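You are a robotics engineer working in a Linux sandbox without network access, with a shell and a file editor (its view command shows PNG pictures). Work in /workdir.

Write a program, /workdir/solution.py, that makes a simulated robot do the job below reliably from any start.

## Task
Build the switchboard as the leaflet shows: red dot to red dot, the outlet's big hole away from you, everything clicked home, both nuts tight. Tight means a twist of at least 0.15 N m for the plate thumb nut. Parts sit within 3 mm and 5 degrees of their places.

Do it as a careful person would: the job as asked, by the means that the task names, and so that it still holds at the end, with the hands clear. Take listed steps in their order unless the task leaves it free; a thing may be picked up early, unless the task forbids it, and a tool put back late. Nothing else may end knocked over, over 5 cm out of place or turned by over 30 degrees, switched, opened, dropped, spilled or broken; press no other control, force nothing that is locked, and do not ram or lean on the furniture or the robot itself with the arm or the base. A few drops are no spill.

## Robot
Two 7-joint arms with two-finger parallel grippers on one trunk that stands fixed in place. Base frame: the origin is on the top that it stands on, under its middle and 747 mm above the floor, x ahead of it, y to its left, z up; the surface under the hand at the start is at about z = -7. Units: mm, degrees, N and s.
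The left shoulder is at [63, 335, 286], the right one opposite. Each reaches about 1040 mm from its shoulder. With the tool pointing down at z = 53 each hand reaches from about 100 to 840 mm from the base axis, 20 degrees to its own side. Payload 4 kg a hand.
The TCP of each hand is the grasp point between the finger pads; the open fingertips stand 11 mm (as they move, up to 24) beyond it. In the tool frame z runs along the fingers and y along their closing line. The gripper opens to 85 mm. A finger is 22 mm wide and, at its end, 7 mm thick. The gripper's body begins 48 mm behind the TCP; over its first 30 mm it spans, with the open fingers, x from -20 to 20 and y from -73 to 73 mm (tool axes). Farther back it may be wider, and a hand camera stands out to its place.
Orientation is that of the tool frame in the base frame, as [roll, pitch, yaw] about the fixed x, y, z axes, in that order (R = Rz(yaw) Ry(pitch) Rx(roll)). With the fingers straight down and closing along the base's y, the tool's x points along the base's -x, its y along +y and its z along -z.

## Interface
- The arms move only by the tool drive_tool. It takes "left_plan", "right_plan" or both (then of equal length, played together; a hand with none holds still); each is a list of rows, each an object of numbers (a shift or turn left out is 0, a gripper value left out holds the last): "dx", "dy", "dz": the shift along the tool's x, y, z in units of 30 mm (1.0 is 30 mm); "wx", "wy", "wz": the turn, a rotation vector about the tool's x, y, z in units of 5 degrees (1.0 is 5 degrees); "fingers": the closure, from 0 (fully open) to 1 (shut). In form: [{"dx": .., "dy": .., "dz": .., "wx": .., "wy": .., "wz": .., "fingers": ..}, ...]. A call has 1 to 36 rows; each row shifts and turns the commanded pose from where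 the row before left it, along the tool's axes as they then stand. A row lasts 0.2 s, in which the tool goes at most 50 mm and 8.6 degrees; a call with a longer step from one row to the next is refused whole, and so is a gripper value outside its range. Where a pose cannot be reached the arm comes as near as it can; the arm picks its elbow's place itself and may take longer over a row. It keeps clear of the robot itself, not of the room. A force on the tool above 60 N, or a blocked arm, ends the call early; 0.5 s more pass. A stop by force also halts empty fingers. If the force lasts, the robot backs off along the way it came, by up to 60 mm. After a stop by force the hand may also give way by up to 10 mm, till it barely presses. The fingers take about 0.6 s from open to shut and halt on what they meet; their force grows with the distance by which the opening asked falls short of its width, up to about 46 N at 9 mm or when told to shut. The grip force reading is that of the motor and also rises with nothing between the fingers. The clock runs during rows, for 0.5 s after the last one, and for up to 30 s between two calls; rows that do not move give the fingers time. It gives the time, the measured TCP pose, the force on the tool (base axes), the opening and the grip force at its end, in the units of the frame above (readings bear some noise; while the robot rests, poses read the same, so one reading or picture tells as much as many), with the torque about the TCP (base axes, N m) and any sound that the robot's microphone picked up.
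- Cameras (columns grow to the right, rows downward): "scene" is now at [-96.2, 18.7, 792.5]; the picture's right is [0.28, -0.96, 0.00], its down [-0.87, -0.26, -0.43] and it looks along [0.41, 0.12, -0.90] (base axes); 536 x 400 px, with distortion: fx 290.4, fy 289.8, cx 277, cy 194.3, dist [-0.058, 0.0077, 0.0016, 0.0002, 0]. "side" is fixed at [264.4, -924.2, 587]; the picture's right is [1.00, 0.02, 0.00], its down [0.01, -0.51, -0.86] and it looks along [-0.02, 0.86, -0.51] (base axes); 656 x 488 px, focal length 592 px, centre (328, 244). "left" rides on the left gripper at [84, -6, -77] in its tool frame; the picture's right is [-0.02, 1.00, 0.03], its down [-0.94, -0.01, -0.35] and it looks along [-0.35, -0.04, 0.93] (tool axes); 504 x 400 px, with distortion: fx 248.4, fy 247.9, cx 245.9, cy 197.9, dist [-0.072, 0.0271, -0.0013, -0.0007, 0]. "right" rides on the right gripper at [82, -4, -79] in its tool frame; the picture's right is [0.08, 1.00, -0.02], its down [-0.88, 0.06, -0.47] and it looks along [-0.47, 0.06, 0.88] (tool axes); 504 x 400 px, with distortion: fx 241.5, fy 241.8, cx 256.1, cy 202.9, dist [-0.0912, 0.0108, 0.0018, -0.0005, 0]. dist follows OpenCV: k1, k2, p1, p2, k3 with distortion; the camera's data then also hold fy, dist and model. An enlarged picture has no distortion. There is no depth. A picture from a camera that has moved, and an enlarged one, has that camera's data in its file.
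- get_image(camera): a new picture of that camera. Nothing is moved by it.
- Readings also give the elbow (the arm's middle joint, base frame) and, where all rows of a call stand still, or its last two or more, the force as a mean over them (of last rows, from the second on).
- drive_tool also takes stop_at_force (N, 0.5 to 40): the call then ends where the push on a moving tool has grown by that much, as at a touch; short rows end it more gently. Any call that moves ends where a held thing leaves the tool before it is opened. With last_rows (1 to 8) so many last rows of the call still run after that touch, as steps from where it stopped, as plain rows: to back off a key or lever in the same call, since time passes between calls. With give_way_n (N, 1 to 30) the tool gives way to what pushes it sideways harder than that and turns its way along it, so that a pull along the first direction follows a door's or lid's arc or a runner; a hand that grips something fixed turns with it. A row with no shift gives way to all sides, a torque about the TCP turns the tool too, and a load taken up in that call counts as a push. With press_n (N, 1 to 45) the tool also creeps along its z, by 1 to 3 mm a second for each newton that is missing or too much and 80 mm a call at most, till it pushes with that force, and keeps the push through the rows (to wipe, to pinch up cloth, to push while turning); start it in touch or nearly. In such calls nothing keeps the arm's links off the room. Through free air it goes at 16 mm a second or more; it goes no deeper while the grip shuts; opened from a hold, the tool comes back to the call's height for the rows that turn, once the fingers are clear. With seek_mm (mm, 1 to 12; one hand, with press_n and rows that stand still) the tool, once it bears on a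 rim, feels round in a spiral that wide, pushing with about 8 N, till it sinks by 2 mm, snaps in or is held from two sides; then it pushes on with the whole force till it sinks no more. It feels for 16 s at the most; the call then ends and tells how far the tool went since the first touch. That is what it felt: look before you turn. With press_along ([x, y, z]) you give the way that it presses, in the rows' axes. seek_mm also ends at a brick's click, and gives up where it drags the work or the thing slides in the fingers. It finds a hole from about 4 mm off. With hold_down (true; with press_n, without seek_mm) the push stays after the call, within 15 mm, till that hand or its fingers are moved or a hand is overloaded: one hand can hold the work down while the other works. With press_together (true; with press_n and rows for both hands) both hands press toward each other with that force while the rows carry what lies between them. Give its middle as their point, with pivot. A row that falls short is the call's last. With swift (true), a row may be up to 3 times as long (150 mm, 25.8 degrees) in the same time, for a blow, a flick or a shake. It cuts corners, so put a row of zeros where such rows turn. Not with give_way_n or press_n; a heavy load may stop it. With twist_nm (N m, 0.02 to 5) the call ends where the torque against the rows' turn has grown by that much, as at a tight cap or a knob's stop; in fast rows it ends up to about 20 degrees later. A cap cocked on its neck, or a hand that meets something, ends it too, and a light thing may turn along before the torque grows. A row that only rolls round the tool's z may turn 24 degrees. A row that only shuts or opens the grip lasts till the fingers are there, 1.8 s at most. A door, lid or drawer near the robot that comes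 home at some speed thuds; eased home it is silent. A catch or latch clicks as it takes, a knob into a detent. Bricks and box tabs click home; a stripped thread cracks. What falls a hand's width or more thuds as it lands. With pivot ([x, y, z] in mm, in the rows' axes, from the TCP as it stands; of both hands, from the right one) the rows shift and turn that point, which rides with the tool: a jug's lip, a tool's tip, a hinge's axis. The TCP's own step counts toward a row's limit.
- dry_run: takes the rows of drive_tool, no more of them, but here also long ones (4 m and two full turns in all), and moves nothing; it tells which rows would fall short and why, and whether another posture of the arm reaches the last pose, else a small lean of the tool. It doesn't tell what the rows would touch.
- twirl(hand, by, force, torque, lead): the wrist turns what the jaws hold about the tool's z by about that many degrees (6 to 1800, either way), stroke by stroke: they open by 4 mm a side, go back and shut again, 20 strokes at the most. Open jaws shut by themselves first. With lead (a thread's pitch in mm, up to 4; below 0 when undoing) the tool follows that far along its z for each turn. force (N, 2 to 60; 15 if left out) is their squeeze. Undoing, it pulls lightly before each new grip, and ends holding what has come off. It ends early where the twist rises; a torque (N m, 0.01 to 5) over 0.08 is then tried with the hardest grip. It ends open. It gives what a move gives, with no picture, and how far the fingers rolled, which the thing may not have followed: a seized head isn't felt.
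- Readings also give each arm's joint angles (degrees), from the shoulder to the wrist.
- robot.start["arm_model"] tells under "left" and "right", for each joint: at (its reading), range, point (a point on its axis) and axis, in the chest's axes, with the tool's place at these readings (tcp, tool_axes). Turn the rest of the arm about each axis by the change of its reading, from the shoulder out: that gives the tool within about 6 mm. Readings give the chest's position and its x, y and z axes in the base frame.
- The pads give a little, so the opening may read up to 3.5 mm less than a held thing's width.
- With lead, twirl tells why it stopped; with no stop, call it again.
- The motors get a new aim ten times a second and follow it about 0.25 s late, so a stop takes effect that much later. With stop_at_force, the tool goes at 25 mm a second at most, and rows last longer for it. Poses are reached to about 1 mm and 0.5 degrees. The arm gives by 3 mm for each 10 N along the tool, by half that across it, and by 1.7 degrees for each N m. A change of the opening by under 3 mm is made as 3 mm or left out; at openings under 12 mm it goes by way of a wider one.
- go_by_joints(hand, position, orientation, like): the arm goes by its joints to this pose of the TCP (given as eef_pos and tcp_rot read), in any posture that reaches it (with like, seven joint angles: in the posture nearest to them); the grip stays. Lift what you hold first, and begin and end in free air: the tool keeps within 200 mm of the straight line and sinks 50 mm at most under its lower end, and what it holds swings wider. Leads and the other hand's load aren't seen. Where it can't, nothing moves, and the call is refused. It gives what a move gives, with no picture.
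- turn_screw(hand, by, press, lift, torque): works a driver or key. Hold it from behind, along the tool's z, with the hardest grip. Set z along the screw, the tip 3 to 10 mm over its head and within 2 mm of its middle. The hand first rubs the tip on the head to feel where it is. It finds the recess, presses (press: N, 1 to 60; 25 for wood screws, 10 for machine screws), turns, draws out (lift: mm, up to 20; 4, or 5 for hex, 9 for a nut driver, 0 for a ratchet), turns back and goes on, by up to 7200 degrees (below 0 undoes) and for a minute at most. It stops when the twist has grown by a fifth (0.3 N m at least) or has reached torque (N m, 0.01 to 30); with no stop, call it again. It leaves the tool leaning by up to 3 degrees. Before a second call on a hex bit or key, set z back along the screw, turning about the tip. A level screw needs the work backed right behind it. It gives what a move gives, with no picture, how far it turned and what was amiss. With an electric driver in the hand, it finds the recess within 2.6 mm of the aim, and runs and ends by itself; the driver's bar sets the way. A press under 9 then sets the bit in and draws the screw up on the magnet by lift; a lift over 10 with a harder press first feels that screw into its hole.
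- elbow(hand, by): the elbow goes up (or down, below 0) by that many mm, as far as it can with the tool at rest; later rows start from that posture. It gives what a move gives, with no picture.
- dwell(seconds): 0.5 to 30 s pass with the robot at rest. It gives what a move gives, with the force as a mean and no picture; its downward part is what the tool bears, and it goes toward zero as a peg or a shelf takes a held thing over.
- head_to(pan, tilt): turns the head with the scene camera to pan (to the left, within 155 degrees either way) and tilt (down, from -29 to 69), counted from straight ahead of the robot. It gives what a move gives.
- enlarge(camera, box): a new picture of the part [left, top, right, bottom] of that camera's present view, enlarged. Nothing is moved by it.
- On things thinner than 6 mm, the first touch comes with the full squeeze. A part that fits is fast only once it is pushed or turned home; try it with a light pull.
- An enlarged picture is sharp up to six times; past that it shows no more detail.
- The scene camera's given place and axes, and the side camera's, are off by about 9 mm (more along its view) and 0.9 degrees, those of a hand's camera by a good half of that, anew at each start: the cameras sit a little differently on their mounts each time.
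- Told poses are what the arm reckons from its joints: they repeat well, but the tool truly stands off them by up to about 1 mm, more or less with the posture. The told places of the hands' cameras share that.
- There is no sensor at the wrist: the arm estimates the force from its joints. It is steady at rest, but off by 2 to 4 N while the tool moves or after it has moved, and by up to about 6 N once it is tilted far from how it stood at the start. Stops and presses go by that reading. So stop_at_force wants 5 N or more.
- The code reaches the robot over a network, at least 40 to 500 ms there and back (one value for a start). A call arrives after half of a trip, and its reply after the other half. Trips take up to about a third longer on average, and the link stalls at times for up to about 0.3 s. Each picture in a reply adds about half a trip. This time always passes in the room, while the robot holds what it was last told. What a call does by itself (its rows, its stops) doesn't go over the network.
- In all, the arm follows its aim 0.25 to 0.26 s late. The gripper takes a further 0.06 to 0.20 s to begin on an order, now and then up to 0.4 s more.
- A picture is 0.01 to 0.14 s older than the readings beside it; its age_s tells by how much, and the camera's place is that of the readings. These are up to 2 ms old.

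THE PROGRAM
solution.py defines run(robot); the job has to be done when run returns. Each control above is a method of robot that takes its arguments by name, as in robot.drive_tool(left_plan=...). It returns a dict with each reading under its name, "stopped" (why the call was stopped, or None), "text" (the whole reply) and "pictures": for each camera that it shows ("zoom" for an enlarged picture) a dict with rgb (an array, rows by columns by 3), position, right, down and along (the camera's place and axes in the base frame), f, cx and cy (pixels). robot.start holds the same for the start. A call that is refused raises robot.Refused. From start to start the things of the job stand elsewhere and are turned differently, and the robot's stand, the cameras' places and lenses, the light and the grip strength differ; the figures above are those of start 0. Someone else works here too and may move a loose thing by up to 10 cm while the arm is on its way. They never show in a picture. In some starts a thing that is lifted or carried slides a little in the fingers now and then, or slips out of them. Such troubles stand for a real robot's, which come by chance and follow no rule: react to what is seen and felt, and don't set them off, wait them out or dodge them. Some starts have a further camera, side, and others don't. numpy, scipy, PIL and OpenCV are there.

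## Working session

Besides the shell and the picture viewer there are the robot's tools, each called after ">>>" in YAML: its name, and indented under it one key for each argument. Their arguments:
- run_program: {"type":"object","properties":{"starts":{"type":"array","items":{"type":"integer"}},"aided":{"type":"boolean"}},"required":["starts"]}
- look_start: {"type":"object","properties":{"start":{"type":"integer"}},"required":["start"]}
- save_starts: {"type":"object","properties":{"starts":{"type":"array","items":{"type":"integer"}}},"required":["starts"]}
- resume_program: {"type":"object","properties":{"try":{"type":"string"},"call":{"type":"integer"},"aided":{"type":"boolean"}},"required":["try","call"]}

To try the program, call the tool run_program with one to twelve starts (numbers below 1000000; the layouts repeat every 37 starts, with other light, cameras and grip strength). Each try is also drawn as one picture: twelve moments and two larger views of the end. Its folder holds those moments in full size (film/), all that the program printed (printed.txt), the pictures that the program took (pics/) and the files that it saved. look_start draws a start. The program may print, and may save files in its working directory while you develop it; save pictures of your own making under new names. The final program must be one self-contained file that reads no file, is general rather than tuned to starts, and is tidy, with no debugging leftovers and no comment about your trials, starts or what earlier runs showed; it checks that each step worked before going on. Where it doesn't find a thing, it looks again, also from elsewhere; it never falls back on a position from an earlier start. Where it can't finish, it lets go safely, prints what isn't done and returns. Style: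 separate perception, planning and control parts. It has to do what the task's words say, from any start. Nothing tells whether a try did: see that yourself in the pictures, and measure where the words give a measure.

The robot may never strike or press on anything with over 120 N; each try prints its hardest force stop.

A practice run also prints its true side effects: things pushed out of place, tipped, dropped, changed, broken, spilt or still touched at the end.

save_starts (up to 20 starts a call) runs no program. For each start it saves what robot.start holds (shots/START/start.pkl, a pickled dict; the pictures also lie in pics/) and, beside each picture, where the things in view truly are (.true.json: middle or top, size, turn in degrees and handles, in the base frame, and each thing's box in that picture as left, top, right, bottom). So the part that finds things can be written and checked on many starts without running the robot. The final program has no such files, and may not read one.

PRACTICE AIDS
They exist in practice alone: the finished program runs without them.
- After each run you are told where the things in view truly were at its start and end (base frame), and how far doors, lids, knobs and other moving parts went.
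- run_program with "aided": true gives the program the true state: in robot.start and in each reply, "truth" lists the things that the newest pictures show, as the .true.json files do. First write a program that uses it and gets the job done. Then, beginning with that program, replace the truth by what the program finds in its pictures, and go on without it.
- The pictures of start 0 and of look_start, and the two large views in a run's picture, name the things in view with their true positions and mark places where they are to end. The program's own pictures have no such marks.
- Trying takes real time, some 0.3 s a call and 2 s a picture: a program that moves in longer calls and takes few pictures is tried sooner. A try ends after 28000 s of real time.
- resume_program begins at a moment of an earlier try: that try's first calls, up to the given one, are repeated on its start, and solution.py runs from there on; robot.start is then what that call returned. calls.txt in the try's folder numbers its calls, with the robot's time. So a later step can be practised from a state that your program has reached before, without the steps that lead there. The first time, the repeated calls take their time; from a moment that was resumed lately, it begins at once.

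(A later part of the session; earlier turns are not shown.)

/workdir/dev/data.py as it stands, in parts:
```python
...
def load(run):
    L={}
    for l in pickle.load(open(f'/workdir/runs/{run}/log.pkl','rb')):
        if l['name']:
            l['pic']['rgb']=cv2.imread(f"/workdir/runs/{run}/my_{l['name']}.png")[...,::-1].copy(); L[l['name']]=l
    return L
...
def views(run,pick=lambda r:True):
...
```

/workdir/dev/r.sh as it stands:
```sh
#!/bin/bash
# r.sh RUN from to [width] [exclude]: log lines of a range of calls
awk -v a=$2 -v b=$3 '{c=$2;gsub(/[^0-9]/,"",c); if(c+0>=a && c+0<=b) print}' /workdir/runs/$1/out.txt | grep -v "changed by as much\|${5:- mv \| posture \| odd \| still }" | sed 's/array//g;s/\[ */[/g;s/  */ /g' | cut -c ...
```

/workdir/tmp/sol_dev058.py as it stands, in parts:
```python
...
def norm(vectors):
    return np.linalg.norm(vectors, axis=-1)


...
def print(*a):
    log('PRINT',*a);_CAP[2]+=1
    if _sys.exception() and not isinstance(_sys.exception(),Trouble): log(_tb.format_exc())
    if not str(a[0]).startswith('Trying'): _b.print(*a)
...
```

```bash
cd /workdir/dev; cat > /tmp/w.py <<'EOF'
import pickle,glob,re,numpy as np
f=open('/workdir/runs/058_start61/views.pkl','rb')
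while True:
    try: v=pickle.load(f)
    except Exception: break
    if v['id']<370 or not v['truth']: continue
    t=v['truth']; t=t['things'] if isinstance(t,dict) else t
    s=[(x['name'][:4],x['centre'][2],x.get('tilt')) for x in t if 40<x['centre'][2]<66 and x['name'][:6] in('fuse m','indica','outlet','module')]
    if len(s)>2: print(v['id'],s)
EOF
python /tmp/w.py; cat ../src/s_job.py
```

```text
427 [('modu', 45.0, 0), ('fuse', 51.0, 0), ('indi', 50.0, 0)]
438 [('modu', 45.0, 0), ('fuse', 51.0, 0), ('indi', 50.0, 0)]
439 [('modu', 45.0, 0), ('fuse', 51.0, 0), ('indi', 50.0, 0)]
450 [('modu', 45.0, 0), ('fuse', 51.0, 0), ('indi', 50.0, 0), ('outl', 49.0, 0)]
470 [('modu', 45.0, 0), ('fuse', 51.0, 0), ('indi', 50.0, 0), ('outl', 49.0, 0)]
478 [('modu', 45.0, 0), ('fuse', 51.0, 0), ('indi', 50.0, 0), ('outl', 49.0, 0)]
479 [('modu', 45.0, 0), ('fuse', 51.0, 0), ('indi', 50.0, 0), ('outl', 49.0, 0)]
492 [('modu', 45.0, 0), ('fuse', 53.0, 3), ('indi', 52.0, 3), ('outl', 49.0, 0)]
495 [('modu', 45.0, 0), ('fuse', 53.0, 3), ('indi', 52.0, 3), ('outl', 49.0, 0)]
498 [('modu', 45.0, 0), ('fuse', 53.0, 3), ('indi', 52.0, 3), ('outl', 49.0, 0)]
501 [('modu', 45.0, 0), ('fuse', 53.0, 3), ('indi', 52.0, 3), ('outl', 49.0, 0)]
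505 [('modu', 45.0, 0), ('fuse', 53.0, 3), ('indi', 52.0, 3), ('outl', 49.0, 0)]
508 [('modu', 45.0, 0), ('fuse', 53.0, 3), ('indi', 52.0, 3), ('outl', 49.0, 0)]
511 [('modu', 45.0, 0), ('fuse', 53.0, 3), ('indi', 52.0, 3), ('outl', 49.0, 0)]
514 [('modu', 45.0, 0), ('fuse', 53.0, 3), ('indi', 52.0, 3), ('outl', 49.0, 0)]
523 [('modu', 45.0, 0), ('fuse', 53.0, 3), ('indi', 52.0, 3), ('outl', 49.0, 0)]
532 [('modu', 45.0, 0), ('fuse', 53.0, 3), ('indi', 52.0, 3), ('outl', 49.0, 0)]
533 [('modu', 45.0, 0), ('fuse', 53.0, 3), ('indi', 52.0, 3), ('outl', 49.0, 0)]
544 [('modu', 45.0, 0), ('fuse', 53.0, 3), ('indi', 52.0, 3), ('outl', 49.0, 0)]
560 [('modu', 45.0, 0), ('fuse', 53.0, 3), ('indi', 52.0, 3), ('outl', 49.0, 0)]
569 [('modu', 45.0, 0), ('fuse', 53.0, 3), ('indi', 52.0, 3), ('outl', 49.0, 0)]
570 [('modu', 45.0, 0), ('fuse', 53.0, 3), ('indi', 52.0, 3), ('outl', 49.0, 0)]
583 [('modu', 45.0, 0), ('fuse', 53.0, 3), ('indi', 52.0, 3), ('outl', 49.0, 0)]
591 [('modu', 45.0, 0), ('fuse', 53.0, 3), ('indi', 52.0, 3), ('outl', 49.0, 0)]
594 [('modu', 45.0, 0), ('fuse', 53.0, 3), ('indi', 52.0, 3), ('outl', 49.0, 0)]
597 [('modu', 45.0, 0), ('fuse', 53.0, 3), ('indi', 52.0, 3), ('outl', 49.0, 0)]
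600 [('modu', 45.0, 0), ('fuse', 53.0, 3), ('indi', 52.0, 3), ('outl', 49.0, 0)]
603 [('modu', 45.0, 0), ('fuse', 53.0, 3), ('indi', 52.0, 3), ('outl', 49.0, 0)]
606 [('modu', 45.0, 0), ('fuse', 53.0, 3), ('indi', 52.0, 3), ('outl', 49.0, 0)]
609 [('modu', 45.0, 0), ('fuse', 53.0, 3), ('indi', 52.0, 3), ('outl', 49.0, 0)]
613 [('modu', 45.0, 0), ('fuse', 53.0, 3), ('indi', 52.0, 3), ('outl', 49.0, 0)]
629 [('modu', 45.0, 0), ('fuse', 53.0, 3), ('indi', 52.0, 3), ('outl', 49.0, 0)]
638 [('modu', 45.0, 0), ('fuse', 53.0, 3), ('indi', 52.0, 3), ('outl', 49.0, 0)]
639 [('modu', 45.0, 0), ('fuse', 53.0, 3), ('indi', 52.0, 3), ('outl', 49.0, 0)]
658 [('modu', 45.0, 0), ('fuse', 53.0, 3), ('indi', 52.0, 3), ('outl', 49.0, 0)]
673 [('modu', 45.0, 0), ('fuse', 53.0, 3), ('indi', 52.0, 3), ('outl', 49.0, 0)]
682 [('modu', 45.0, 0), ('fuse', 53.0, 3), ('indi', 52.0, 3), ('outl', 49.0, 0)]
683 [('modu', 45.0, 0), ('fuse', 53.0, 3), ('indi', 52.0, 3), ('outl', 49.0, 0)]
696 [('modu', 45.0, 0), ('fuse', 53.0, 3), ('indi', 52.0, 4), ('outl', 49.0, 0)]
711 [('modu', 45.0, 0), ('fuse', 53.0, 3), ('indi', 52.0, 4), ('outl', 49.0, 0)]
719 [('modu', 45.0, 0), ('fuse', 53.0, 3), ('indi', 52.0, 4), ('outl', 49.0, 0)]
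720 [('modu', 45.0, 0), ('fuse', 53.0, 3), ('indi', 52.0, 4), ('outl', 49.0, 0)]
731 [('modu', 45.0, 0), ('fuse', 53.0, 3), ('indi', 52.0, 4), ('outl', 49.0, 0)]
748 [('modu', 45.0, 0), ('fuse', 53.0, 3), ('indi', 52.0, 4), ('outl', 49.0, 0)]
756 [('modu', 45.0, 0), ('fuse', 53.0, 3), ('indi', 52.0, 4), ('outl', 49.0, 0)]
757 [('modu', 45.0, 0), ('fuse', 53.0, 3), ('indi', 52.0, 4), ('outl', 49.0, 0)]
768 [('modu', 45.0, 0), ('fuse', 53.0, 3), ('indi', 52.0, 4), ('outl', 49.0, 0)]
786 [('modu', 45.0, 0), ('fuse', 53.0, 3), ('indi', 52.0, 4), ('outl', 49.0, 0)]
794 [('modu', 45.0, 0), ('fuse', 53.0, 3), ('indi', 52.0, 4), ('outl', 49.0, 0)]
795 [('modu', 45.0, 0), ('fuse', 53.0, 3), ('indi', 52.0, 4), ('outl', 49.0, 0)]
808 [('modu', 45.0, 0), ('fuse', 53.0, 3), ('indi', 52.0, 4), ('outl', 49.0, 0)]
816 [('modu', 45.0, 0), ('fuse', 53.0, 3), ('indi', 52.0, 4), ('outl', 49.0, 0)]
817 [('modu', 45.0, 0), ('fuse', 53.0, 3), ('indi', 52.0, 4), ('outl', 49.0, 0)]
831 [('modu', 45.0, 0), ('fuse', 53.0, 2), ('indi', 52.0, 1), ('outl', 49.0, 0)]
834 [('modu', 45.0, 0), ('fuse', 53.0, 2), ('indi', 52.0, 1), ('outl', 49.0, 0)]
837 [('modu', 45.0, 0), ('fuse', 53.0, 2), ('indi', 52.0, 1), ('outl', 49.0, 0)]
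840 [('modu', 45.0, 0), ('fuse', 53.0, 2), ('indi', 52.0, 1), ('outl', 49.0, 0)]
851 [('modu', 45.0, 0), ('fuse', 53.0, 2), ('indi', 52.0, 1), ('outl', 49.0, 0)]
860 [('modu', 45.0, 0), ('fuse', 53.0, 2), ('indi', 52.0, 1), ('outl', 49.0, 0)]
861 [('modu', 45.0, 0), ('fuse', 53.0, 2), ('indi', 52.0, 1), ('outl', 49.0, 0)]
874 [('modu', 45.0, 0), ('fuse', 53.0, 2), ('indi', 52.0, 1), ('outl', 49.0, 0)]
889 [('modu', 45.0, 0), ('fuse', 53.0, 2), ('indi', 52.0, 1), ('outl', 49.0, 0)]
912 [('modu', 45.0, 0), ('fuse', 53.0, 2), ('indi', 52.0, 1), ('outl', 49.0, 0)]
921 [('modu', 45.0, 0), ('fuse', 53.0, 2), ('indi', 52.0, 1), ('outl', 49.0, 0)]
922 [('modu', 45.0, 0), ('fuse', 53.0, 2), ('indi', 52.0, 1), ('outl', 49.0, 0)]
937 [('modu', 45.0, 0), ('fuse', 51.0, 0), ('indi', 52.0, 1), ('outl', 49.0, 0)]
946 [('modu', 45.0, 0), ('fuse', 51.0, 0), ('indi', 52.0, 1), ('outl', 49.0, 0)]
947 [('modu', 45.0, 0), ('fuse', 51.0, 0), ('indi', 52.0, 1), ('outl', 49.0, 0)]
967 [('modu', 45.0, 0), ('fuse', 51.0, 0), ('indi', 52.0, 1), ('outl', 49.0, 0)]
970 [('modu', 45.0, 0), ('fuse', 51.0, 0), ('indi', 52.0, 1), ('outl', 49.0, 0)]
974 [('modu', 45.0, 0), ('fuse', 51.0, 0), ('indi', 52.0, 1), ('outl', 49.0, 0)]
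982 [('modu', 45.0, 0), ('fuse', 51.0, 0), ('indi', 52.0, 1), ('outl', 49.0, 0)]
983 [('modu', 45.0, 0), ('fuse', 51.0, 0), ('indi', 52.0, 1), ('outl', 49.0, 0)]
1003 [('modu', 45.0, 0), ('fuse', 51.0, 0), ('indi', 52.0, 1), ('outl', 49.0, 0)]
1006 [('modu', 45.0, 0), ('fuse', 51.0, 0), ('indi', 52.0, 1), ('outl', 49.0, 0)]


# =============================================================================
# The job
# =============================================================================

def do_step(fitter, step):
    """Fits a step's part, trying anew after each trouble, and tells whether that worked."""
    seat, troubles = fitter.scene.seat(step), 0
    for _ in range(24):
        try:
            parts = sorted(fitter.lookout.find(step.name),
                           key=lambda part: (turns_to_go(part.pose), gap(part.pose, seat)[0]))
            if fitter.advance(parts[troubles // 4 % len(parts)], step, troubles):
                return True
        except SETBACKS as trouble:
            print(f"Trying again: {trouble}.")
            troubles += 1
            with contextlib.suppress(*SETBACKS):
                fitter.recover(step)
    return False


def run(robot):
    link, to_do = Link(robot), list(STEPS)
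    try:
        overview = look_over(link)
        crew = Crew(link, overview.wall)
        lookout = Lookout(crew, overview)
        crew.unfold()
        lookout.survey()
        fitter = Fitter(crew, lookout)
        while to_do and do_step(fitter, to_do[0]):
            del to_do[0]
        crew.engage(None)
    except SETBACKS as trouble:
        print(f"Stopped: {trouble}.")
    print("Not done: " + ", ".join(step.name for step in to_do) if to_do else "The switchboard is built.")
```

View /workdir/runs/066_start61/m.png

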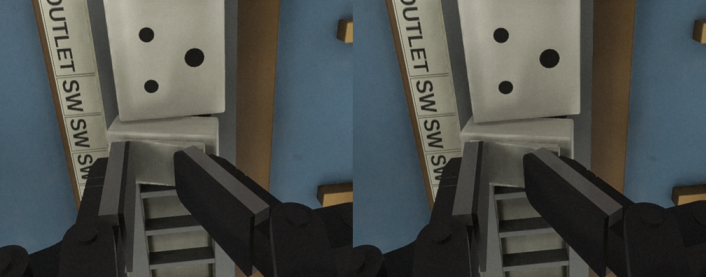

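```bash
cd /workdir/dev; cat > unseat.py <<'EOF'
import pickle,glob,re,sys,numpy as np
for run in sorted(glob.glob('/workdir/runs/'+sys.argv[1])):
    try: f=open(run+'/views.pkl','rb')
    except: continue
    last=None; sc=1
    while True:
        try: v=pickle.load(f)
        except Exception: break
        if not v.get('truth'): continue
        t=v['truth']; t=t['things'] if isinstance(t,dict) else t
        g=[x for x in t if x['name']=='module grid']
        if not g or not v.get('parts'): continue
        g=np.array(g[0]['centre']); sc=v['scale']
        fit=[p for p in v['parts'] if p[2] and p[0] not in('box','grid')]
        if last is None: last={}
        for i,p in enumerate(fit):
            nm={'regulator':'fan regulator module','carrier':'fuse carrier','cap':'regulator cap','nut':'plate thumb nut','plate':'face plate'}.get(p[0],p[0]+' module')
            c=[x for x in t if x['name']==nm and np.linalg.norm(np.array(x['centre'])[:2]-p[1][:2,3])<8]
            if c: last[(p[0],round(np.linalg.norm(p[1][:2,3]-fit[0][1][:2,3])/11.8/sc))]=((c[0]['centre'][2]-g[2])/sc,c[0].get('tilt'))
    if last: print(run[-12:],' '.join(f"{k[0][:2]}{h:.0f}"+(f"/{t}" if t else '') for k,(h,t) in last.items()))
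EOF
python unseat.py '0[2-5]*'
```

```text
s/020_start2 fu13/3
s/020_start3 fu6 in6/1 ou3
s/022_start2 fu6 in5 ou3 sw6 sw6 sw6 sw6 sw6 be6 re9 pl8 ca26 ca29 nu21
s/022_start3 fu6 in5 ou3 sw6 sw6 sw6 sw6 sw6 be6 re9
s/022_start8 fu6 in5 ou4 sw6 sw6/1 sw6 sw6 sw6 be6/1 re8 pl8 ca26 ca30 nu21
s/022_start9 fu5 in5 ou3 sw5 sw5 sw5 sw5 sw5 be5 re9 pl9 ca27 ca30 nu20
s/023_start0 fu5 in4 ou3 sw5 sw5 sw5 sw5 sw5 be5 re8 pl8 ca26 ca29 nu20
s/023_start1 fu5 in4 ou3 sw5 sw5 sw5 sw5 sw5 be5 re9 pl7 ca27 ca29 nu20
s/023_start3 fu6/1 in5 ou3 sw6 sw7/1 sw6 sw6/1 sw6 be6 re9 pl9 ca27 ca30/1 nu20
s/023_start4 fu6 in5 ou3 sw5 sw6 sw5 sw5 sw5 be5 re9 pl8 ca26 ca29 nu20
s/023_start5 fu6 in5 ou4 sw6 sw6 sw7 sw6 sw6 be6 re9 pl9 ca27 ca30 nu21
s/023_start6 fu6 in5 ou3 sw6 sw6 sw6 sw6 sw6 be6 re8 pl7 ca26 ca29 nu20
/025_start10 fu5 in4 ou3 sw5 sw5 sw5 sw7 sw5/1 be5/1 re9 pl8 ca26 ca29 nu21
/025_start11 fu6 in5 ou4 sw6 sw6 sw6 sw6 sw6 be6 re9 pl9 ca27 ca30 nu20
/025_start12 fu6 in5 ou3 sw5 sw5 sw5 sw5 sw5 be5 re8 pl8 ca27 ca29 nu21
/025_start13 fu5 in4 ou3 sw5 sw5 sw5/1 sw5 sw5 be5 re8 pl8 ca26 ca29 nu20
s/025_start5 fu6 in5 ou4 sw6 sw6 sw7 sw6 sw6 be6 re9 pl9 ca27 ca30 nu21
s/025_start7 fu5 in4 ou3 sw5 sw6 sw5 sw5 sw6 be6 re8 pl8 ca26 ca29 nu20
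/027_start13 fu5 in5/1 ou3 sw5 sw5
s/028_start7 fu5 in4 ou3 sw5 sw6 sw5 sw5 sw6 be6 re8 pl8 ca26 ca29 nu20 nu20
s/031_start7 fu6
s/032_start7 fu6 in4 ou3 sw5 sw5 sw5/1 sw5 sw5 be5 re8 pl8/180 ca26 ca30 nu20
/033_start14 fu6 in5 ou3 sw6 sw6 sw6 sw6 sw6 be6 re9 pl8 ca27 ca30 nu20
/033_start15 fu6 in4 ou3 sw5 sw5 sw5 sw5 sw5 be5 re8 pl7 ca26 ca30 nu20
/033_start16 fu5 in4 ou2 sw5 sw5 sw5 sw4
/033_start17 fu5 in4 ou3 sw5 sw5 sw5 sw5 sw5 be5 re9 pl8 ca26 ca29 nu20
/033_start18 fu5 in4 ou3 sw5 sw5 sw5 sw5 sw5/1 be5 re9 pl7 ca26 ca29 nu19
/033_start19 fu5 in4 ou3 sw5 sw5 sw5 sw5 sw5 be5 re8 pl8 ca26 ca29 nu19
/034_start37 fu5 in4 ou3 sw5 sw5 sw5 sw5 sw5 be5 re8 pl8 ca26 ca29 nu20
/034_start38 fu5 in4 ou3 sw5 sw5 sw5 sw5 sw5 be5 re9 pl7 ca27 ca29 nu20
/034_start39 fu6 in5 ou3 sw6 sw6/1 sw6 sw6 sw6 be6 re9 pl8 ca26 ca29 nu21
/034_start40 fu6 in5 ou3 sw6 sw6 sw6 sw6 sw6 be6 re9 pl9 ca27 ca30 nu20
/034_start41 fu6 in5 ou3 sw6 sw6 sw6 sw6 sw6 be6 re9 pl8 ca26 ca29 nu20
/034_start42 fu6 in5 ou4 sw6 sw6 sw6 sw6 sw6 be6 re9 pl9 ca27 ca30 nu21
/034_start53 fu6 in5 ou3 sw5 sw5 sw6 sw5 sw5 be6 re9 pl9 ca27 ca30 nu20
/034_start55 fu5 in4/1 ou3 sw5 sw5 sw5 sw5 sw5 be5 re9 pl8 ca26 ca29 nu19
/035_start44 fu5 in5/1 ou3 sw5 sw5/1 sw5 sw5 sw5 be5 re8 pl8 ca26 ca29 nu20
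/035_start45 fu6 in5 ou4 sw6 sw6/1 sw6/1 sw6 sw6 be7 re8 pl8
/035_start48 fu6 in5 ou4 sw6/1 sw6 sw7
/038_start48 fu6 in5 ou4 sw6/1 sw6 sw7
/039_start48 fu6 in5 ou4 sw6/1 sw6 sw7
/040_start49 fu6 in5 ou3 sw5 sw5 sw5 sw5 sw5 be5 re8 pl8 ca27 ca29 nu21
/040_start50 fu5 in5 ou3 sw5 sw5 sw5 sw5 sw5 be5 re8 pl8 ca26 ca29 nu20
/040_start51 fu6 in5 ou3 sw6 sw6 sw6 sw6 sw6 be6 re9
/040_start52 fu5 in4 ou3 sw5 sw5 sw5 sw5 sw5/1 be5 re8
/040_start54 fu5 in4 ou3 sw5 sw5 sw7/2 sw5 sw5 be5 re9 pl8 ca26 ca29 nu20
/040_start56 fu5 in4 ou3 sw5 sw5 sw5 sw5 sw5 be5 re8 pl8 ca26 ca29 nu19
/041_start51 fu6 in5 ou3 sw6 sw6 sw6 sw6 sw6 be6 re9
/042_start74 fu6 in4 ou3 sw5 sw5 sw5 sw5 sw5
/042_start75 fu5 in4 ou3 sw5 sw5 sw5 sw5 sw5 be5 re9 pl7/180 ca27 ca29 nu20
/042_start76 fu6 in5 ou3 sw6 sw6 sw6 sw6 sw6
/042_start77 fu6 in5 ou3 sw6 sw6 sw6 sw6 sw6 be6 re9 pl9 ca27 ca29
/042_start78 fu6/1 in5 ou3 sw6/2 sw6 sw5 sw6 sw6 be7/1 re9 pl8 ca26
/042_start79 fu5 in4 ou3 sw6/1 sw5 sw6 sw5 sw5 be5 re8 pl8 ca26
/043_start74 fu6/1 in4 ou3 sw5 sw5 sw5/1 sw5 sw5 be5/1 re8 pl8
/043_start76 fu6/1
/043_start79 fu6 in5 ou4 sw6 sw6 sw6 sw6 sw6 be6 re9 pl9 ca27 ca30 nu21
/043_start80 fu6 in5 ou3 sw6 sw6 sw6 sw6/1 sw6 be6 re8 pl7 ca26 ca29 nu20
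/043_start81 fu5 in5 ou3 sw5 sw5 sw5 sw5 sw6/1 be5 re8 pl8 ca26 ca29 nu20
/043_start82 fu6 in5 ou4 sw6 sw6 sw6 sw6 sw6 be6 re8 pl8 ca26 ca30 nu21
/044_start83 fu5 in5 ou3 sw5 sw5 sw5 sw5 sw5 be5 re9 pl9 ca27 ca30 nu20
/044_start84 fu5 in5/1 ou3 sw5 sw5 sw5 sw5 sw5 be5 re9 pl8 ca26 ca30 nu21
/044_start85 fu6 in5 ou4 sw6 sw6 sw6 sw6 sw6 be6 re9 pl9 ca27 ca30 nu20
/044_start86 fu6 in5 ou3 sw6 sw6 sw5 sw5 sw5 be5 re8 pl8 ca27 ca29 nu21
/044_start87 fu5 in5/1 ou3 sw5 sw5 sw5 sw5 sw5 be5 re8 pl8 ca26 ca29 nu20
/044_start88 fu6 in5 ou3 sw6 sw6 sw6 sw6 be6 sw6 re9 pl8 ca27 ca30 nu20
/044_start89 fu5 in4 ou3 sw5 sw5 sw5 sw5 sw5 be5 re8 pl7 ca26 ca29 nu20
/044_start90 fu6 in5 ou3 sw5 sw6 sw6 sw5 sw6 be6 re8 pl8 ca27 ca30 nu20
048_start111 fu5 in4 ou3 sw5 sw5 sw5 sw5 sw5 be5 re8 pl8/180 ca26 ca29 nu20
/048_start76 fu6 in6 ou3 sw6 sw6 sw6 sw6 sw6 be6 re9 pl8 ca26 ca29 nu21
/048_start81 fu5 in5 ou3 sw5/1 sw5 sw5 sw5 sw6/1 be5 re8 pl8/180 ca26 ca29 nu20
/048_start91 fu5 in4 ou3 sw5 sw5 sw5 sw5 sw5 be5 re9 pl8/180 ca26 ca29 nu20
/048_start92 fu5 in4 ou3 sw5 sw5 sw5 sw5 sw5 be5 re9 pl7/180 ca26 ca29 nu19
/048_start93 fu5 in4 ou3 sw5 sw5 sw6/1 sw5 sw5 be5 re8 pl8/180 ca26 ca29 nu19
049_start112 fu5 in4 ou3 sw5 sw5 sw5 sw5 sw5 be5 re9 pl7 ca27 ca29 nu20
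049_start114 fu6 in5 ou3 sw6 sw6 sw6 sw6 sw6 be6 re9 pl9 ca27 ca30 nu20
/052_start21 fu6 in5 ou3 sw6 sw6 sw6 sw6 sw6 be6 re9
/052_start23 fu5 in4 ou3 sw5 sw5 sw5 sw5 sw5 be5 re8 pl8 ca27 ca29 nu21
/053_start21 fu6 in5 ou3 sw6 sw6 sw6 sw6 sw6 be6 re9
/054_start21 fu6/1 in5/1 ou3 sw6/1 sw6/1 sw6/1 sw6/1 sw6/1 be6/1 re9
/057_start21 fu6 in5 ou3 sw6 sw6 sw6 sw6 sw6 be6 re9
/058_start57 fu6 in5 ou3 sw6 sw6 sw6 sw6 sw6 be6 re9 pl8 ca27 ca30 nu21
/058_start59 fu5 in4 ou3 sw5 sw5 sw5 sw5 sw5 be5 re9 pl7 ca27 ca29 nu20
/058_start60 fu5 in5 ou3 sw5 sw5 sw5 sw5 sw5 be5 re8 pl8 ca27 ca29 nu21
/058_start61 fu6 in7/1 ou4 sw7/1 sw6 sw6 sw6 sw6 be6 re9 pl9 ca27 ca30 nu20
/058_start62 fu5 in4/1 ou3 sw5 sw6 sw5 sw5 sw5 be5 re8 pl8 ca26 ca29 nu20
/058_start97 fu5 in5/1 ou3 sw5 sw5 sw5 sw5 sw5 be5 re8 pl8 ca27 ca29 nu21
```

```bash
cd /workdir; cat src/q_look.py; cat src/h_scene.py
```

```text
class Crew:
    """Both arms. One works at a time, while the other waits out at its own side."""

    def __init__(self, link, wall):
        self.link = link
        self.arms = [Arm(link, name, wall) for name in HANDS]
        self.scene = None
        self.working = None

    def unfold(self):
        """Brings the arms from any posture to where they wait."""
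        for arm in self.arms:
            arm.move(shift(z=max(400 - arm.aim[2, 3], 0)) @ arm.aim)
            arm.set_fingers(85)
        for arm in sorted(self.arms, key=lambda arm: arm.side * arm.aim[1, 3]):
            bearing = min(20, arm.parking - 15)
            arm.take_posture(sweep_pose(arm, bearing, 400))
            arm.swing(bearing, arm.parking)

    def engage(self, arm):
        """Makes room for an arm, or for none."""
        if self.working not in (arm, None):
            self.park(self.working)
        self.working = arm
        return arm

    def park(self, arm):
        goal, room = sweep_pose(arm, arm.parking), Room(self.scene)
        if not arm.travel(goal, room) and not any(arm.travel(sweep_pose(arm, bearing), room) and arm.travel(goal, room)
                                                  for bearing in (0, -45, 45)):
            arm.take_posture(shift(z=max(330 - arm.aim[2, 3], 0)) @ arm.aim)
            arm.take_posture(goal)

    def by_ease(self, point):
        """The arms, first the one that gets to a point more easily."""
        def cost(arm):
            distance = norm((point - arm.model.shoulder)[:2])
            return max(distance - 480, 0) + 0.5 * max(250 - distance, 0) + 70 * (arm is not self.working)

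        return sorted(self.arms, key=cost)


def look_over(link):
    """A rough plan of the table from the head's camera, for which no arm has to move."""
    views = []
    for pan in (30, -30, 0):
        link.call("head_to", pan=pan, tilt=64)
        views.append(View(link.call("get_image", camera="scene")["pictures"]["scene"]))
    palette = Palette(views)
    for view in views:
        view.palette = palette
        view.cover(np.eye(4), TRUNK + SHOULDERS)
    return Plan(views, -5.0)


class Lookout:
    """Moves the hands' cameras about to find and measure things."""

    def __init__(self, crew, overview):
        self.crew, self.overview = crew, overview
        self.offsets = itertools.cycle((11, 5, -5))

    @property
    def scene(self):
        return self.crew.scene

    def sweep(self, arm, offset=0):
        """Wide views from an arc about the arm's column."""
        self.crew.engage(None)
        views, bearing, widest = [], arm.parking, min(115 + offset, widest_bearing(arm))
        for stop in np.linspace(widest, offset - 60, 5 + max(widest, 0) // 27):
            arm.swing(bearing, stop)
            views.append(arm.photograph())
            bearing = stop
        self.crew.working = arm
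        if not arm.palette:
            arm.swing(bearing, arm.parking)
            self.crew.working, arm.palette = None, Palette(views)
            for view in views:
                view.palette = arm.palette
                view.cover(np.eye(4), TRUNK + SHOULDERS)
        return views

    def visit(self, arm, room, poses, target, span):
        """A view of the target from the first of these poses that the arm gets to."""
        for pose in poses[:40:4]:
            if self.crew.engage(arm).travel(pose, room):
                return arm.photograph(target, span)
        raise NoView(f"the {arm.name} hand finds no view of the place")

    def look_at(self, target, span, earlier):
        """A view of span mm about a target, from another direction than the earlier ones."""
        room = Room(self.scene)
        for arm in self.crew.by_ease(target):
            poses = Viewpoints(arm, room, target, (max(200, 0.7 * span), 340)).unlike(earlier, target)
            with contextlib.suppress(NoView):
                return self.visit(arm, room, poses, target, span)
        raise NoView("no hand finds a view of the place")

    def look_round(self, target, span, count, earlier=()):
        """So many views of a target from different directions, with the earlier ones."""
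        views = list(earlier)
        while len(views) < count:
            views.append(self.look_at(target, span, views))
        return views

    def look_at_ends(self, pose, x, z, span):
        """Two views of each end of a long thing."""
        ends = apply(pose, [(-x, 0, 0), (x, 0, 0)]) + z * UP
        side = self.crew.working.side if self.crew.working else 1
        return [view for end in sorted(ends, key=lambda end: -side * end[1]) for view in self.look_round(end, span, 2)]

    def survey(self):
        """Finds the table, the box and the kit, and calibrates the cameras on the way."""
        sweeps = [self.sweep(arm) for arm in self.crew.arms]
        views = sum(sweeps, [])
        self.crew.scene = rough_scene(Plan(views, self.overview.level, self.overview))
        label_height = self.calibrate()
        for arm, sweep in zip(self.crew.arms, sweeps):
            arm.calibration.correct(sweep)
        plan = Plan(views, label_height - BOARD_HEIGHT, self.overview)
        self.crew.scene = rough_scene(plan)
        pose, scale = self.find_box()
        plan.level = pose[2, 3] - (BOX_HEIGHT + BOARD_HEIGHT) * scale
        self.crew.scene = Scene(plan, make_kinds(scale), pose)
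        self.find_long_parts(plan, plan.top)
        self.find_small_parts(views)
        if self.scene.missing(long=False) or self.scene.missing(long=True):
            self.search_table()

    def calibrate(self):
        """Finds how the arms and their cameras truly sit from the lettering on the board, and gives its height."""
        arms, room = self.crew.arms, Room(self.scene)
        label = min((self.scene.box.pose @ shift(place * PITCH, LETTERING_Y, -BOX_HEIGHT) for place in (-3, 3.8)),
                    key=lambda pose: abs(pose[1, 3]))
        target, views = label[:3, 3], [[] for _ in arms]
        for count in (12, 17, 24):
            for arm, own in zip(arms, views):
                choice = Viewpoints(arm, room, target + 3 * UP, (150, 350), 32)
                while len(own) < count:
                    own.append(self.visit(arm, room, choice.most_varied(own) if own else choice.unlike(own, target),
                                          target, 150))
            calibrations, height, error = calibrate([arm.model for arm in arms], views, label)
            log('calib', *((c.mount[:3, 3], turn_of(c.mount), (c.zeros * 100).astype(int)) for c in calibrations), round(height, 2), round(error, 2))
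            if error < 0.6:
                for arm, calibration in zip(arms, calibrations):
                    arm.calibration = calibration
                return height
        raise Trouble("the cameras couldn't be calibrated")

    def find_box(self):
        """The box's pose and the kit's scale."""
        views = []
        for x in (165, 150, 180):
            views += self.look_at_ends(self.scene.box.pose, x, 26, 170)
            support, pose, scale = measure_box(views, self.scene.box.pose)
            log('box', pose[:3, 3], round(heading(pose[:3, 0]), 2), round(scale, 4), round(support, 2))
            if support > 0.88 - len(views) / 50:
                return pose, scale
        raise Trouble("the box wasn't found")

    def find_long_parts(self, plan, ground):
        guesses = []
        for kind in self.scene.missing(long=True):
            pose = plan.locate(kind, ground, self.scene.parts + guesses)
            guesses.append(Part(kind, shift(z=self.scene.level + 6) @ pose))
        self.scene.furnish(plan, guesses)
        for guess in guesses:
            with contextlib.suppress(NoView):
                if not self.inspect_long(guess):
                    self.search_long(guess, self.look_round(guess.middle + 15 * UP, 420, 3))
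        self.scene.furnish(plan)

    def find_small_parts(self, views, near=None):
        """Inspects what the views show of missing small parts, the clearest places first, from side to side."""
        places = self.scene.odd_places(views) if self.scene.missing(long=False) else []
        places = [place for place in places if near is None or norm(place - near) < 220]
        patience = len(self.scene.false_places) + 6
        while places and self.scene.missing(long=False) and len(self.scene.false_places) < patience:
            wanted = -sum(self.scene.surplus(kind.name) for kind in self.scene.missing(long=False))
            side = self.crew.working.side if self.crew.working else 1
            batch = sorted(places[:wanted], key=lambda place: -side * place[1])
            self.scene.false_places += [place for place in batch if not self.inspect_small(place)]
            del places[:wanted]

    def inspect_long(self, guess):
        """Looks closely at the ends of a long part, and tells whether it was found there."""
        views = self.scene.dress(self.look_at_ends(guess.pose, 140 * guess.kind.scale, 12, 130))
        return self.scene.note(measure_long_part(views, guess))

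    def search_long(self, part, views):
        """Inspects the place near a long part's last one where wide views seem to show it."""
        self.inspect_long(Part(part.kind, find_long_part(self.scene.dress(views), part, self.scene.heights())))

    def inspect_small(self, place):
        """Looks closely at a place, and tells whether a small part was found there."""
        kinds, wanted = self.scene.small_kinds, self.scene.missing(long=False)
        try:
            views = self.scene.dress(self.look_round(place + 12 * UP, 85, 2))
            sighting = recognise(views, kinds, wanted, place)
            if not sighting.sure and sighting.match > 0.1 and sighting.support > 0.2:
                views = self.scene.dress(self.look_round(place + 12 * UP, 100, 3, views))
                sighting = recognise(views, kinds, wanted, place, anyhow=True)
        except NoView:
            return False
        return self.scene.note(sighting)

    def search_near(self, part):
        """Looks for a lost part about the place where it last was."""
        target = part.middle
        target[2] = Plan.at(self.scene.supports(), target) + 15
        if not part.kind.long:
            views = self.scene.dress(self.look_round(target, 110, 2))
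            sighting = follow_down(views, part, np.clip(part.middle[2] - target[2] + 15, 0, 60), (3, 3, 4, 5, 5, 5))
            if sighting.support > 0.8 and sighting.match > 0.05 and self.scene.note(sighting):
                return
        views = self.look_round(target, 420, 3)
        self.scene.forget_moved(views)
        if part.kind.long:
            self.search_long(part, views)
        self.find_small_parts(views, target)

    def search_table(self):
        """Looks over the whole table again, from other places than before, and for long parts also on the box."""
        offset = next(self.offsets)
        views = [view for arm in self.crew.arms for view in self.sweep(arm, offset)]
        self.scene.forget_moved(views)
        self.scene.parts = [part for part in self.scene.parts if part.fitted or self.scene.surplus(part.kind.name) <= 0]
        if self.scene.missing(long=True):
            self.find_long_parts(Plan(views, self.scene.level, self.overview), self.scene.top & ~self.scene.tall)
        for kind in self.scene.missing(long=True):
            self.search_near(Part(kind, self.scene.box.pose))
        self.find_small_parts(views)

    def find(self, name):
        """The loose parts of a kind. What is lost is first looked for nearby, then everywhere."""
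        while self.scene.lost:
            part = self.scene.lost.pop()
            if self.scene.surplus(part.kind.name) < 0:
                self.search_near(part)
        if not self.scene.loose(name):
            self.search_table()
        if not self.scene.loose(name):
            self.scene.reconsider(name)
        if not self.scene.loose(name):
            raise Trouble(f"the {name} is nowhere to be seen")
        return self.scene.loose(name)

    def measure(self, part, base):
        """A sighting of a part from close by, about where it is thought to be on a base, which is measured too."""
        if part.kind.long:
            views = self.look_at_ends(part.pose, 150 * part.kind.scale, 26, 130)
        else:
            views = self.look_round(part.middle + 15 * UP, 100, 2)
        self.scene.align(views, base)
        if part.kind.name in DOT_X:
            part.pose = red_dot_first(views, part)
        slack = (2, 2, 3, 4, 1, 0.5) if part.kind.long else (2, 2, 3, 4, 4, 3)
        return follow(self.scene.dress(views, part), part, slack, part.pose)


class Scene:
    """What is known of the table and of the things on it.

    `parts` lists neither what a hand holds nor what is `lost`. `free` is where parts may be laid down.
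    """

    def __init__(self, plan, kinds, box_pose):
        self.level, self.top, self.kinds = plan.level, plan.top, kinds
        self.box = Part(kinds["box"], box_pose, fitted=True)
        self.parts, self.lost, self.false_places = [self.box], [], []
        self.furnish(plan)

    def furnish(self, plan, guesses=()):
        self.furniture = plan.furniture([*self.parts, *guesses])
        self.free = Plan.grown(self.top, -40)
        for part in self.parts:
            self.free &= ~Plan.footprint(part.corners)

    @property
    def tall(self):
        """Where the furniture is higher than a rest."""
        return self.furniture > self.level + 13

    def named(self, name):
        return [part for part in self.parts if part.kind.name == name]

    def loose(self, name):
        return [part for part in self.named(name) if not part.fitted]

    def surplus(self, name):
        """How many more parts of a kind are known than the kit has."""
        return len(self.named(name)) - sum(step.name == name for step in STEPS)

    @property
    def small_kinds(self):
        """The kinds of the small parts that are still to be fitted."""
        return [kind for name, kind in self.kinds.items()
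                if not kind.long and len(self.loose(name)) > self.surplus(name)]

    def missing(self, long):
        return [kind for name, kind in self.kinds.items() if kind.long == long and self.surplus(name) < 0]

    def note(self, sighting):
        """Adds the part of a sighting if that is to be believed, and tells whether it is."""
        log('note', sighting.kind.name, apply(sighting.pose, sighting.kind.middle), round(angle_between(sighting.pose[:3, 2], UP)), f'm {sighting.match:.2f} s {sighting.support:.2f}', check(sighting))
        part = Part(sighting.kind, sighting.pose)
        believed = (sighting.likely and Plan.at(self.furniture, part.middle) < part.middle[2] + 100
                    and not any(other.fitted and part.overlap(other) > 0.05 for other in self.parts))
        self.parts += [part] * int(believed)
        return believed

    def reconsider(self, name):
        """Takes a module of which there is one too many, and whose face isn't up, for a missing one of its size."""
        kind = self.kinds[name]
        doubtful = [part for part in self.parts if not part.fitted and self.surplus(part.kind.name) > 0
                    and np.array_equal(part.kind.grip_size, kind.grip_size) and part.pose[2, 2] < 0.9]
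        for part in doubtful[:1]:
            part.kind = kind

    def lose(self, part):
        self.parts = [other for other in self.parts if other is not part]
        self.lost = [other for other in self.lost if other is not part] + [part]

    def heights(self, without=None):
        heights = self.furniture.copy()
        for part in self.parts:
            if part is not without:
                stand_on(heights, part.pose, part.kind.solids)
        return heights

    def supports(self):
        """The heights at which a small part would come to lie. It doesn't pass through the grid's windows."""
        heights = cv2.medianBlur(self.heights(), 5)
        for grid in self.named("grid"):
            stand_on(heights, grid.pose, [Solid(grid.kind.corners, "grey")])
        return heights

    def dress(self, views, *without):
        """Tells the views which known things they may show."""
        for view in views:
            view.others = [(part.pose, part.kind.solids) for part in self.parts if part not in without]
        return views

    def seat(self, step):
        """The pose of a step's part when it is fitted."""
        base = self.named(step.base)[0]
        return base.pose @ shift(step.x * base.kind.scale, 0, step.z * base.kind.scale)

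    def align(self, views, base):
        """Corrects the pose of the box, or of the grid with all that is clicked into it, from some views.

        Edges across the row lie close together, so the fit is begun from several places along it.
        """
        base = self.named(base)[0]
        clicked = [step.name for step in STEPS if step.clicks and step.base == base.kind.name]
        group = [base] + [part for part in self.parts if part.fitted and part.kind.name in clicked]
        solids = [solid.moved(inverse(base.pose) @ part.pose) for part in group for solid in part.kind.solids]
        self.dress(views, *group)
        fit = max((Fit(views, solids, start, (1.5, 1.5, 0.3, 0, 0, 0.4), (2.0, 1.0, 0.6), start)
                   for start in [base.pose, *(self.box.pose @ shift(x) for x in (-1.2, 0, 1.2))]),
                  key=lambda fit: fit.support - 0.02 * gap(fit.pose, self.box.pose)[0] ** 2)
        log('align', base.kind.name, (inverse(base.pose) @ fit.pose)[:3, 3], round(turn_of(inverse(base.pose) @ fit.pose)[2], 2), round(fit.support, 2), fit.count)
        if fit.support > 0.5:
            change = fit.pose @ inverse(base.pose)
            for part in self.parts if base is self.box else group:
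                part.pose = change @ part.pose if part.fitted else part.pose
        return fit.support > 0.5

    def forget_moved(self, views):
        """Drops the loose parts that the views show to be no longer at their places."""
        for part in [part for part in self.parts if not part.fitted]:
            showing = [view for view in views if view.shows(view.project(part.corners), 2).mean() > 0.7
                       and angle_between(view.eye - part.middle, UP) < 50]
            if showing:
                view = min(showing, key=lambda view: norm(view.eye - part.middle))
                score, area = Evidence(*self.dress([view], part)).score(part.kind, part.pose)
                log('still', part.kind.name, round(score / max(area, 1), 2))
                if area > 200 and score < 0.25 * area:
                    self.lose(part)

    def odd_places(self, views):
        """Points of the table, or of things on it, where the views show something like a missing small part."""
        kinds, points = self.missing(long=False), Plan.points()
        points[..., 2] = self.supports()
        odd = Plan.blend(self.dress(views), points + 12 * UP, lambda view: [Evidence(view).oddness(kinds)])[0]
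        trunk = Plan.grown(stand_on(np.full(Plan.SHAPE, -9, np.float32), np.eye(4), TRUNK) > 0, 8)
        odd = cv2.GaussianBlur(odd * (Plan.grown(self.top, -10) & ~self.tall & ~trunk), (0, 0), 6 / Plan.CELL)
        odd *= np.interp(Plan.depth_in(self.top & ~(self.tall & ~trunk)), (0, 70), (0.45, 1))
        for place in self.false_places:
            odd[norm(points[..., :2] - place[:2]) < 30] *= 0.4
        places = []
        while odd.max() > 0.13 and len(places) < 24:
            cell = np.unravel_index(odd.argmax(), odd.shape)
            distance = norm(points[..., :2] - points[cell][:2])
            weights = np.maximum(odd - 0.4 * odd[cell], 0)[distance < 26]
            places.append(np.append(np.average(points[distance < 26], 0, weights)[:2], points[cell][2]))
            log('odd', places[-1], round(float(odd[cell]), 2))
            odd *= ramp(norm(points[..., :2] - places[-1][:2]), 28, 48)
        return places


def rough_scene(plan):
    """A scene with the box alone, taken a little larger than usual, where a plan shows it."""
    kinds = make_kinds(1.04)
    pose = plan.locate(kinds["box"], plan.top)
    return Scene(plan, kinds, shift(z=plan.level + BOARD_HEIGHT + BOX_HEIGHT) @ pose)
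```

```bash
cd /workdir/dev; cat > unseat2.py <<'EOF'
import pickle,glob,re,sys,numpy as np
for run in sorted(glob.glob('/workdir/runs/'+sys.argv[1])):
    try: f=open(run+'/views.pkl','rb')
    except: continue
    H={}
    while True:
        try: v=pickle.load(f)
        except Exception: break
        if not v.get('truth'): continue
        t=v['truth']; t=t['things'] if isinstance(t,dict) else t
        if not v.get('parts'): continue
        sc=v['scale']
        fit=[p for p in v['parts'] if p[2] and p[0] not in('box','grid','plate','nut')]
        for i,p in enumerate(fit):
            nm={'regulator':'fan regulator module','carrier':'fuse carrier','cap':'regulator cap'}.get(p[0],p[0]+' module')
            c=[x for x in t if x['name']==nm and np.linalg.norm(np.array(x['centre'])[:2]-p[1][:2,3])<8]
            if c:
                h=H.setdefault((p[0],round(np.linalg.norm(p[1][:2,3]-fit[0][1][:2,3])/11.8/sc)),[])
                e=(c[0]['centre'][2],c[0].get('tilt'))
                if not h or h[-1][1:]!=e: h.append((v['id'],*e))
    sw=[h[-1][1] for k,h in H.items() if k[0]=='switch']
    for k,h in H.items():
        z=[x[1] for x in h]; tl=[x[2] for x in h]
        if np.ptp(z)>=2 or max(tl)>=2 or (k[0] in('switch','bell push') and max(z)-min(sw)>=2): print(run[-12:],k,'ref',min(sw) if sw else '',h[:8])
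EOF
python unseat2.py '0[2-5]*'; cd ..; grep -h -B1 "ACCEPT \(fuse\|indic\|outlet\|switch\|bell\|regul\)" runs/0[3-5]*/out.txt | grep pressed | sed 's/.*pressed //;s/[][]//g' | awk '{print $1, int($4*2+100.5)/2-50}' | sort -k1,1n -k2,2n | uniq -c
```

```text
s/020_start2 ('fuse', 0) ref  [(467, 49.0, 1), (500, 77.0, 3), (507, 76.0, 3), (508, 75.0, 3), (514, 77.0, 3), (524, 76.0, 3), (532, 74.0, 2), (541, 77.0, 3)]
s/020_start3 ('fuse', 0) ref  [(385, 54.0, 0), (419, 82.0, 2), (426, 79.0, 4), (435, 80.0, 3), (445, 90.0, 4), (446, 89.0, 4), (453, 54.0, 0)]
s/020_start3 ('indicator', 2) ref  [(453, 54.0, 2), (518, 54.0, 1)]
s/023_start0 ('switch', 10) ref 49.0 [(601, 49.0, 2), (645, 49.0, 1), (972, 49.0, 0)]
s/023_start3 ('switch', 10) ref 54.0 [(567, 55.0, 2), (807, 55.0, 1)]
s/023_start3 ('switch', 12) ref 54.0 [(611, 54.0, 2), (637, 54.0, 1), (792, 54.0, 0)]
/025_start13 ('indicator', 2) ref 54.0 [(396, 54.0, 2), (454, 54.0, 1), (901, 54.0, 0), (1014, 53.0, 0)]
/025_start13 ('switch', 12) ref 54.0 [(850, 55.0, 0), (883, 55.0, 1), (901, 54.0, 2), (955, 54.0, 1)]
/033_start15 ('fuse', 0) ref 51.0 [(358, 51.0, 0), (432, 53.0, 4), (790, 53.0, 5), (801, 53.0, 4), (816, 52.0, 2), (855, 53.0, 2), (898, 52.0, 0)]
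/034_start38 ('indicator', 2) ref 43.0 [(427, 43.0, 2), (455, 43.0, 1), (572, 42.0, 1), (733, 42.0, 0), (813, 42.0, 1), (849, 42.0, 0)]
/040_start54 ('switch', 12) ref 43.0 [(927, 44.0, 3), (1096, 44.0, 2)]
/042_start75 ('bell push', 18) ref 43.0 [(850, 44.0, 2), (983, 44.0, 1), (1094, 43.0, 1), (1229, 43.0, 0)]
/042_start78 ('switch', 8) ref 53.0 [(545, 54.0, 2), (601, 54.0, 1), (790, 54.0, 2)]
/042_start78 ('bell push', 18) ref 53.0 [(755, 55.0, 1), (778, 55.0, 0), (790, 55.0, 1)]
/043_start81 ('indicator', 2) ref 52.0 [(423, 52.0, 2), (458, 52.0, 1), (724, 52.0, 0), (962, 52.0, 1), (974, 52.0, 0)]
/044_start84 ('indicator', 2) ref 42.0 [(424, 42.0, 2), (455, 42.0, 1), (743, 42.0, 0), (820, 42.0, 1)]
/044_start87 ('indicator', 2) ref 54.0 [(401, 54.0, 0), (714, 54.0, 2), (727, 54.0, 1)]
/048_start81 ('switch', 16) ref 52.0 [(901, 53.0, 1), (1123, 53.0, 2), (1221, 53.0, 1), (1257, 53.0, 0), (1295, 53.0, 1)]
/048_start93 ('switch', 12) ref 54.0 [(813, 55.0, 2), (953, 55.0, 1)]
/058_start57 ('switch', 12) ref 55.0 [(602, 55.0, 2), (647, 55.0, 1), (883, 55.0, 0)]
/058_start61 ('fuse', 0) ref 51.0 [(389, 51.0, 1), (427, 51.0, 0), (492, 53.0, 3), (831, 53.0, 2), (937, 51.0, 0)]
/058_start61 ('indicator', 2) ref 51.0 [(427, 50.0, 0), (492, 52.0, 3), (696, 52.0, 4), (831, 52.0, 1)]
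      1 22 -1
      9 22 -0.5
    100 22 0
    151 22 0.5
     43 22 1
     13 22 1.5
      2 22 2
      1 22 2.5
      1 22 3
      1 34 -2.5
      2 34 -1.5
     26 34 -0.5
    105 34 0
     78 34 0.5
     26 34 1
      3 34 1.5
      2 34 2
      1 34 3.5
      2 45 -2
      1 45 -1.5
      6 45 -1
      3 45 -0.5
      3 45 0
      2 45 0.5
```

```bash
cd /workdir; grep -B8 "ACCEPT carrier" runs/058_start61/out.txt runs/033_start15/out.txt | grep -v " mv " | cut -c1-150; echo; dev/r.sh 033_start15 358 432 | head -50; grep -h "heard" runs/0[3-5]*/out.txt | sed 's/.*heard: //;s/ stopped in.*//;s/ hardest.*//;s/ the .* tool went.*//' | sort | uniq -c | sort -rn | head
```

```text
runs/058_start61/out.txt-[1646 c926] trimmed [ 0.2 -0.1  8.2] [ 0.1  0.3 -0.1]
runs/058_start61/out.txt-[1648 c927]   .. stopped in row 5 (left hand): the force on the tool changed by as much as was asked; the commanded pose now 
runs/058_start61/out.txt-[1648 c927] felt [0.7 0.1 3.3] [-1.8 -0.2 -1.4] [-0.1 -0.2  0.2]
runs/058_start61/out.txt-[1652 c929] sought {} [0.6 1.1 1.3]
runs/058_start61/out.txt-[1654 c930]   .. heard: snap
runs/058_start61/out.txt-[1656 c931] pressed 22 [ 1.   0.7 -0.1]
runs/058_start61/out.txt:[1656 c931] ACCEPT carrier
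--
runs/033_start15/out.txt-[1827 c880] align grid [0.3 0.2 0. ] 0.02 0.82 172
runs/033_start15/out.txt-[1832 c883] trimmed [-0.5  0.1  7.8] [-0.2 -0.  -0.2]
runs/033_start15/out.txt-[1834 c884]   .. stopped in row 5 (right hand): the force on the tool changed by as much as was asked; the commanded pose now
runs/033_start15/out.txt-[1834 c884] felt True [-0.1  0.4  6.9] [-0.3 -0.1 -1.7] [-0.1 -0.1  0. ]
runs/033_start15/out.txt-[1836 c885]   .. heard: snap
runs/033_start15/out.txt-[1838 c886] sought {} [-0.7  0.9  1.9]
runs/033_start15/out.txt:[1838 c886] ACCEPT carrier

[741 c358] confirm [0.2 0.3 0. ] [0. 0. 0.1] m 0.70 s 0.93 T [0.1 -0. 0.9] tilt 90
[749 c362] grip 0.2 [0.1 -0.8 0.1] [-0.5 -0.5 3.5] 51.9
[760 c368] laid False [0.8 0. -0.4] [0.2 2.2 5.8]
[764 c370] ADVANCE indicator [156. -142. 9.1] rss 245 cpu 74
[782 c374] move indicator right 14.0 [132. -142. 13.5] lean 28 w 39 59 togo 0.0
[795 c380] confirm [0.9 0.3 0. ] [-0. 0.1 -0.1] m 0.71 s 0.89 T [0.9 0.3 1.1] tilt 90
[801 c383] grip 0.2 [0.2 -0.3 0.4] [-2.5 -1.5 -1.7] 52.2
[818 c390] laid False [0.3 -0.2 -0. ] [0. -0.8 4.6]
[821 c392] ADVANCE indicator [132. -142. 13.9] rss 247 cpu 76
[838 c397] move indicator left 6.0 final lean 11 w 39 59 togo 0.0
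[851 c403] confirm [-0. 0.8 0. ] [-0.1 0.1 -0.3] m 0.76 s 0.85 T [-0. -0.2 0.9] tilt 0
[857 c406] grip 0.2 [-0.2 0.2 0.6] [0.6 0.5 2.5] 51.7
[865 c411] load [-0. -0. -0.] [-0. -0.2 0. ] m 0.53 s 1.00 T [-0.2 0.7 1. ] tilt 0
[865 c412] align grid [0.8 -0.3 -0. ] -0.12 0.87 246
[871 c415] trimmed [0.1 0.1 18.7] [0.1 -0.1 -0.2]
[873 c416] felt True [0.2 -0.4 12.3] [-1. 0.3 3.1] [-0.1 0.4 0. ]
[876 c418] pressed 22 [0.1 -0.9 4.8]
[878 c419] .. heard: snap
[880 c420] pressed 34 [0.2 0.1 -1.7]
[880 c420] ACCEPT indicator
[883 c422] ADVANCE outlet [36. 170.1 12.3] rss 247 cpu 77
[896 c426] move outlet right 7.1 final lean 1 w 39 59 togo 0.0
[910 c432] confirm [0.2 -0.1 0. ] [0.4 -0. 0.2] m 0.79 s 1.00 T [0.1 -0. 0.3] tilt 0
    681 snap
     10 thud
      1 thud, thud
```

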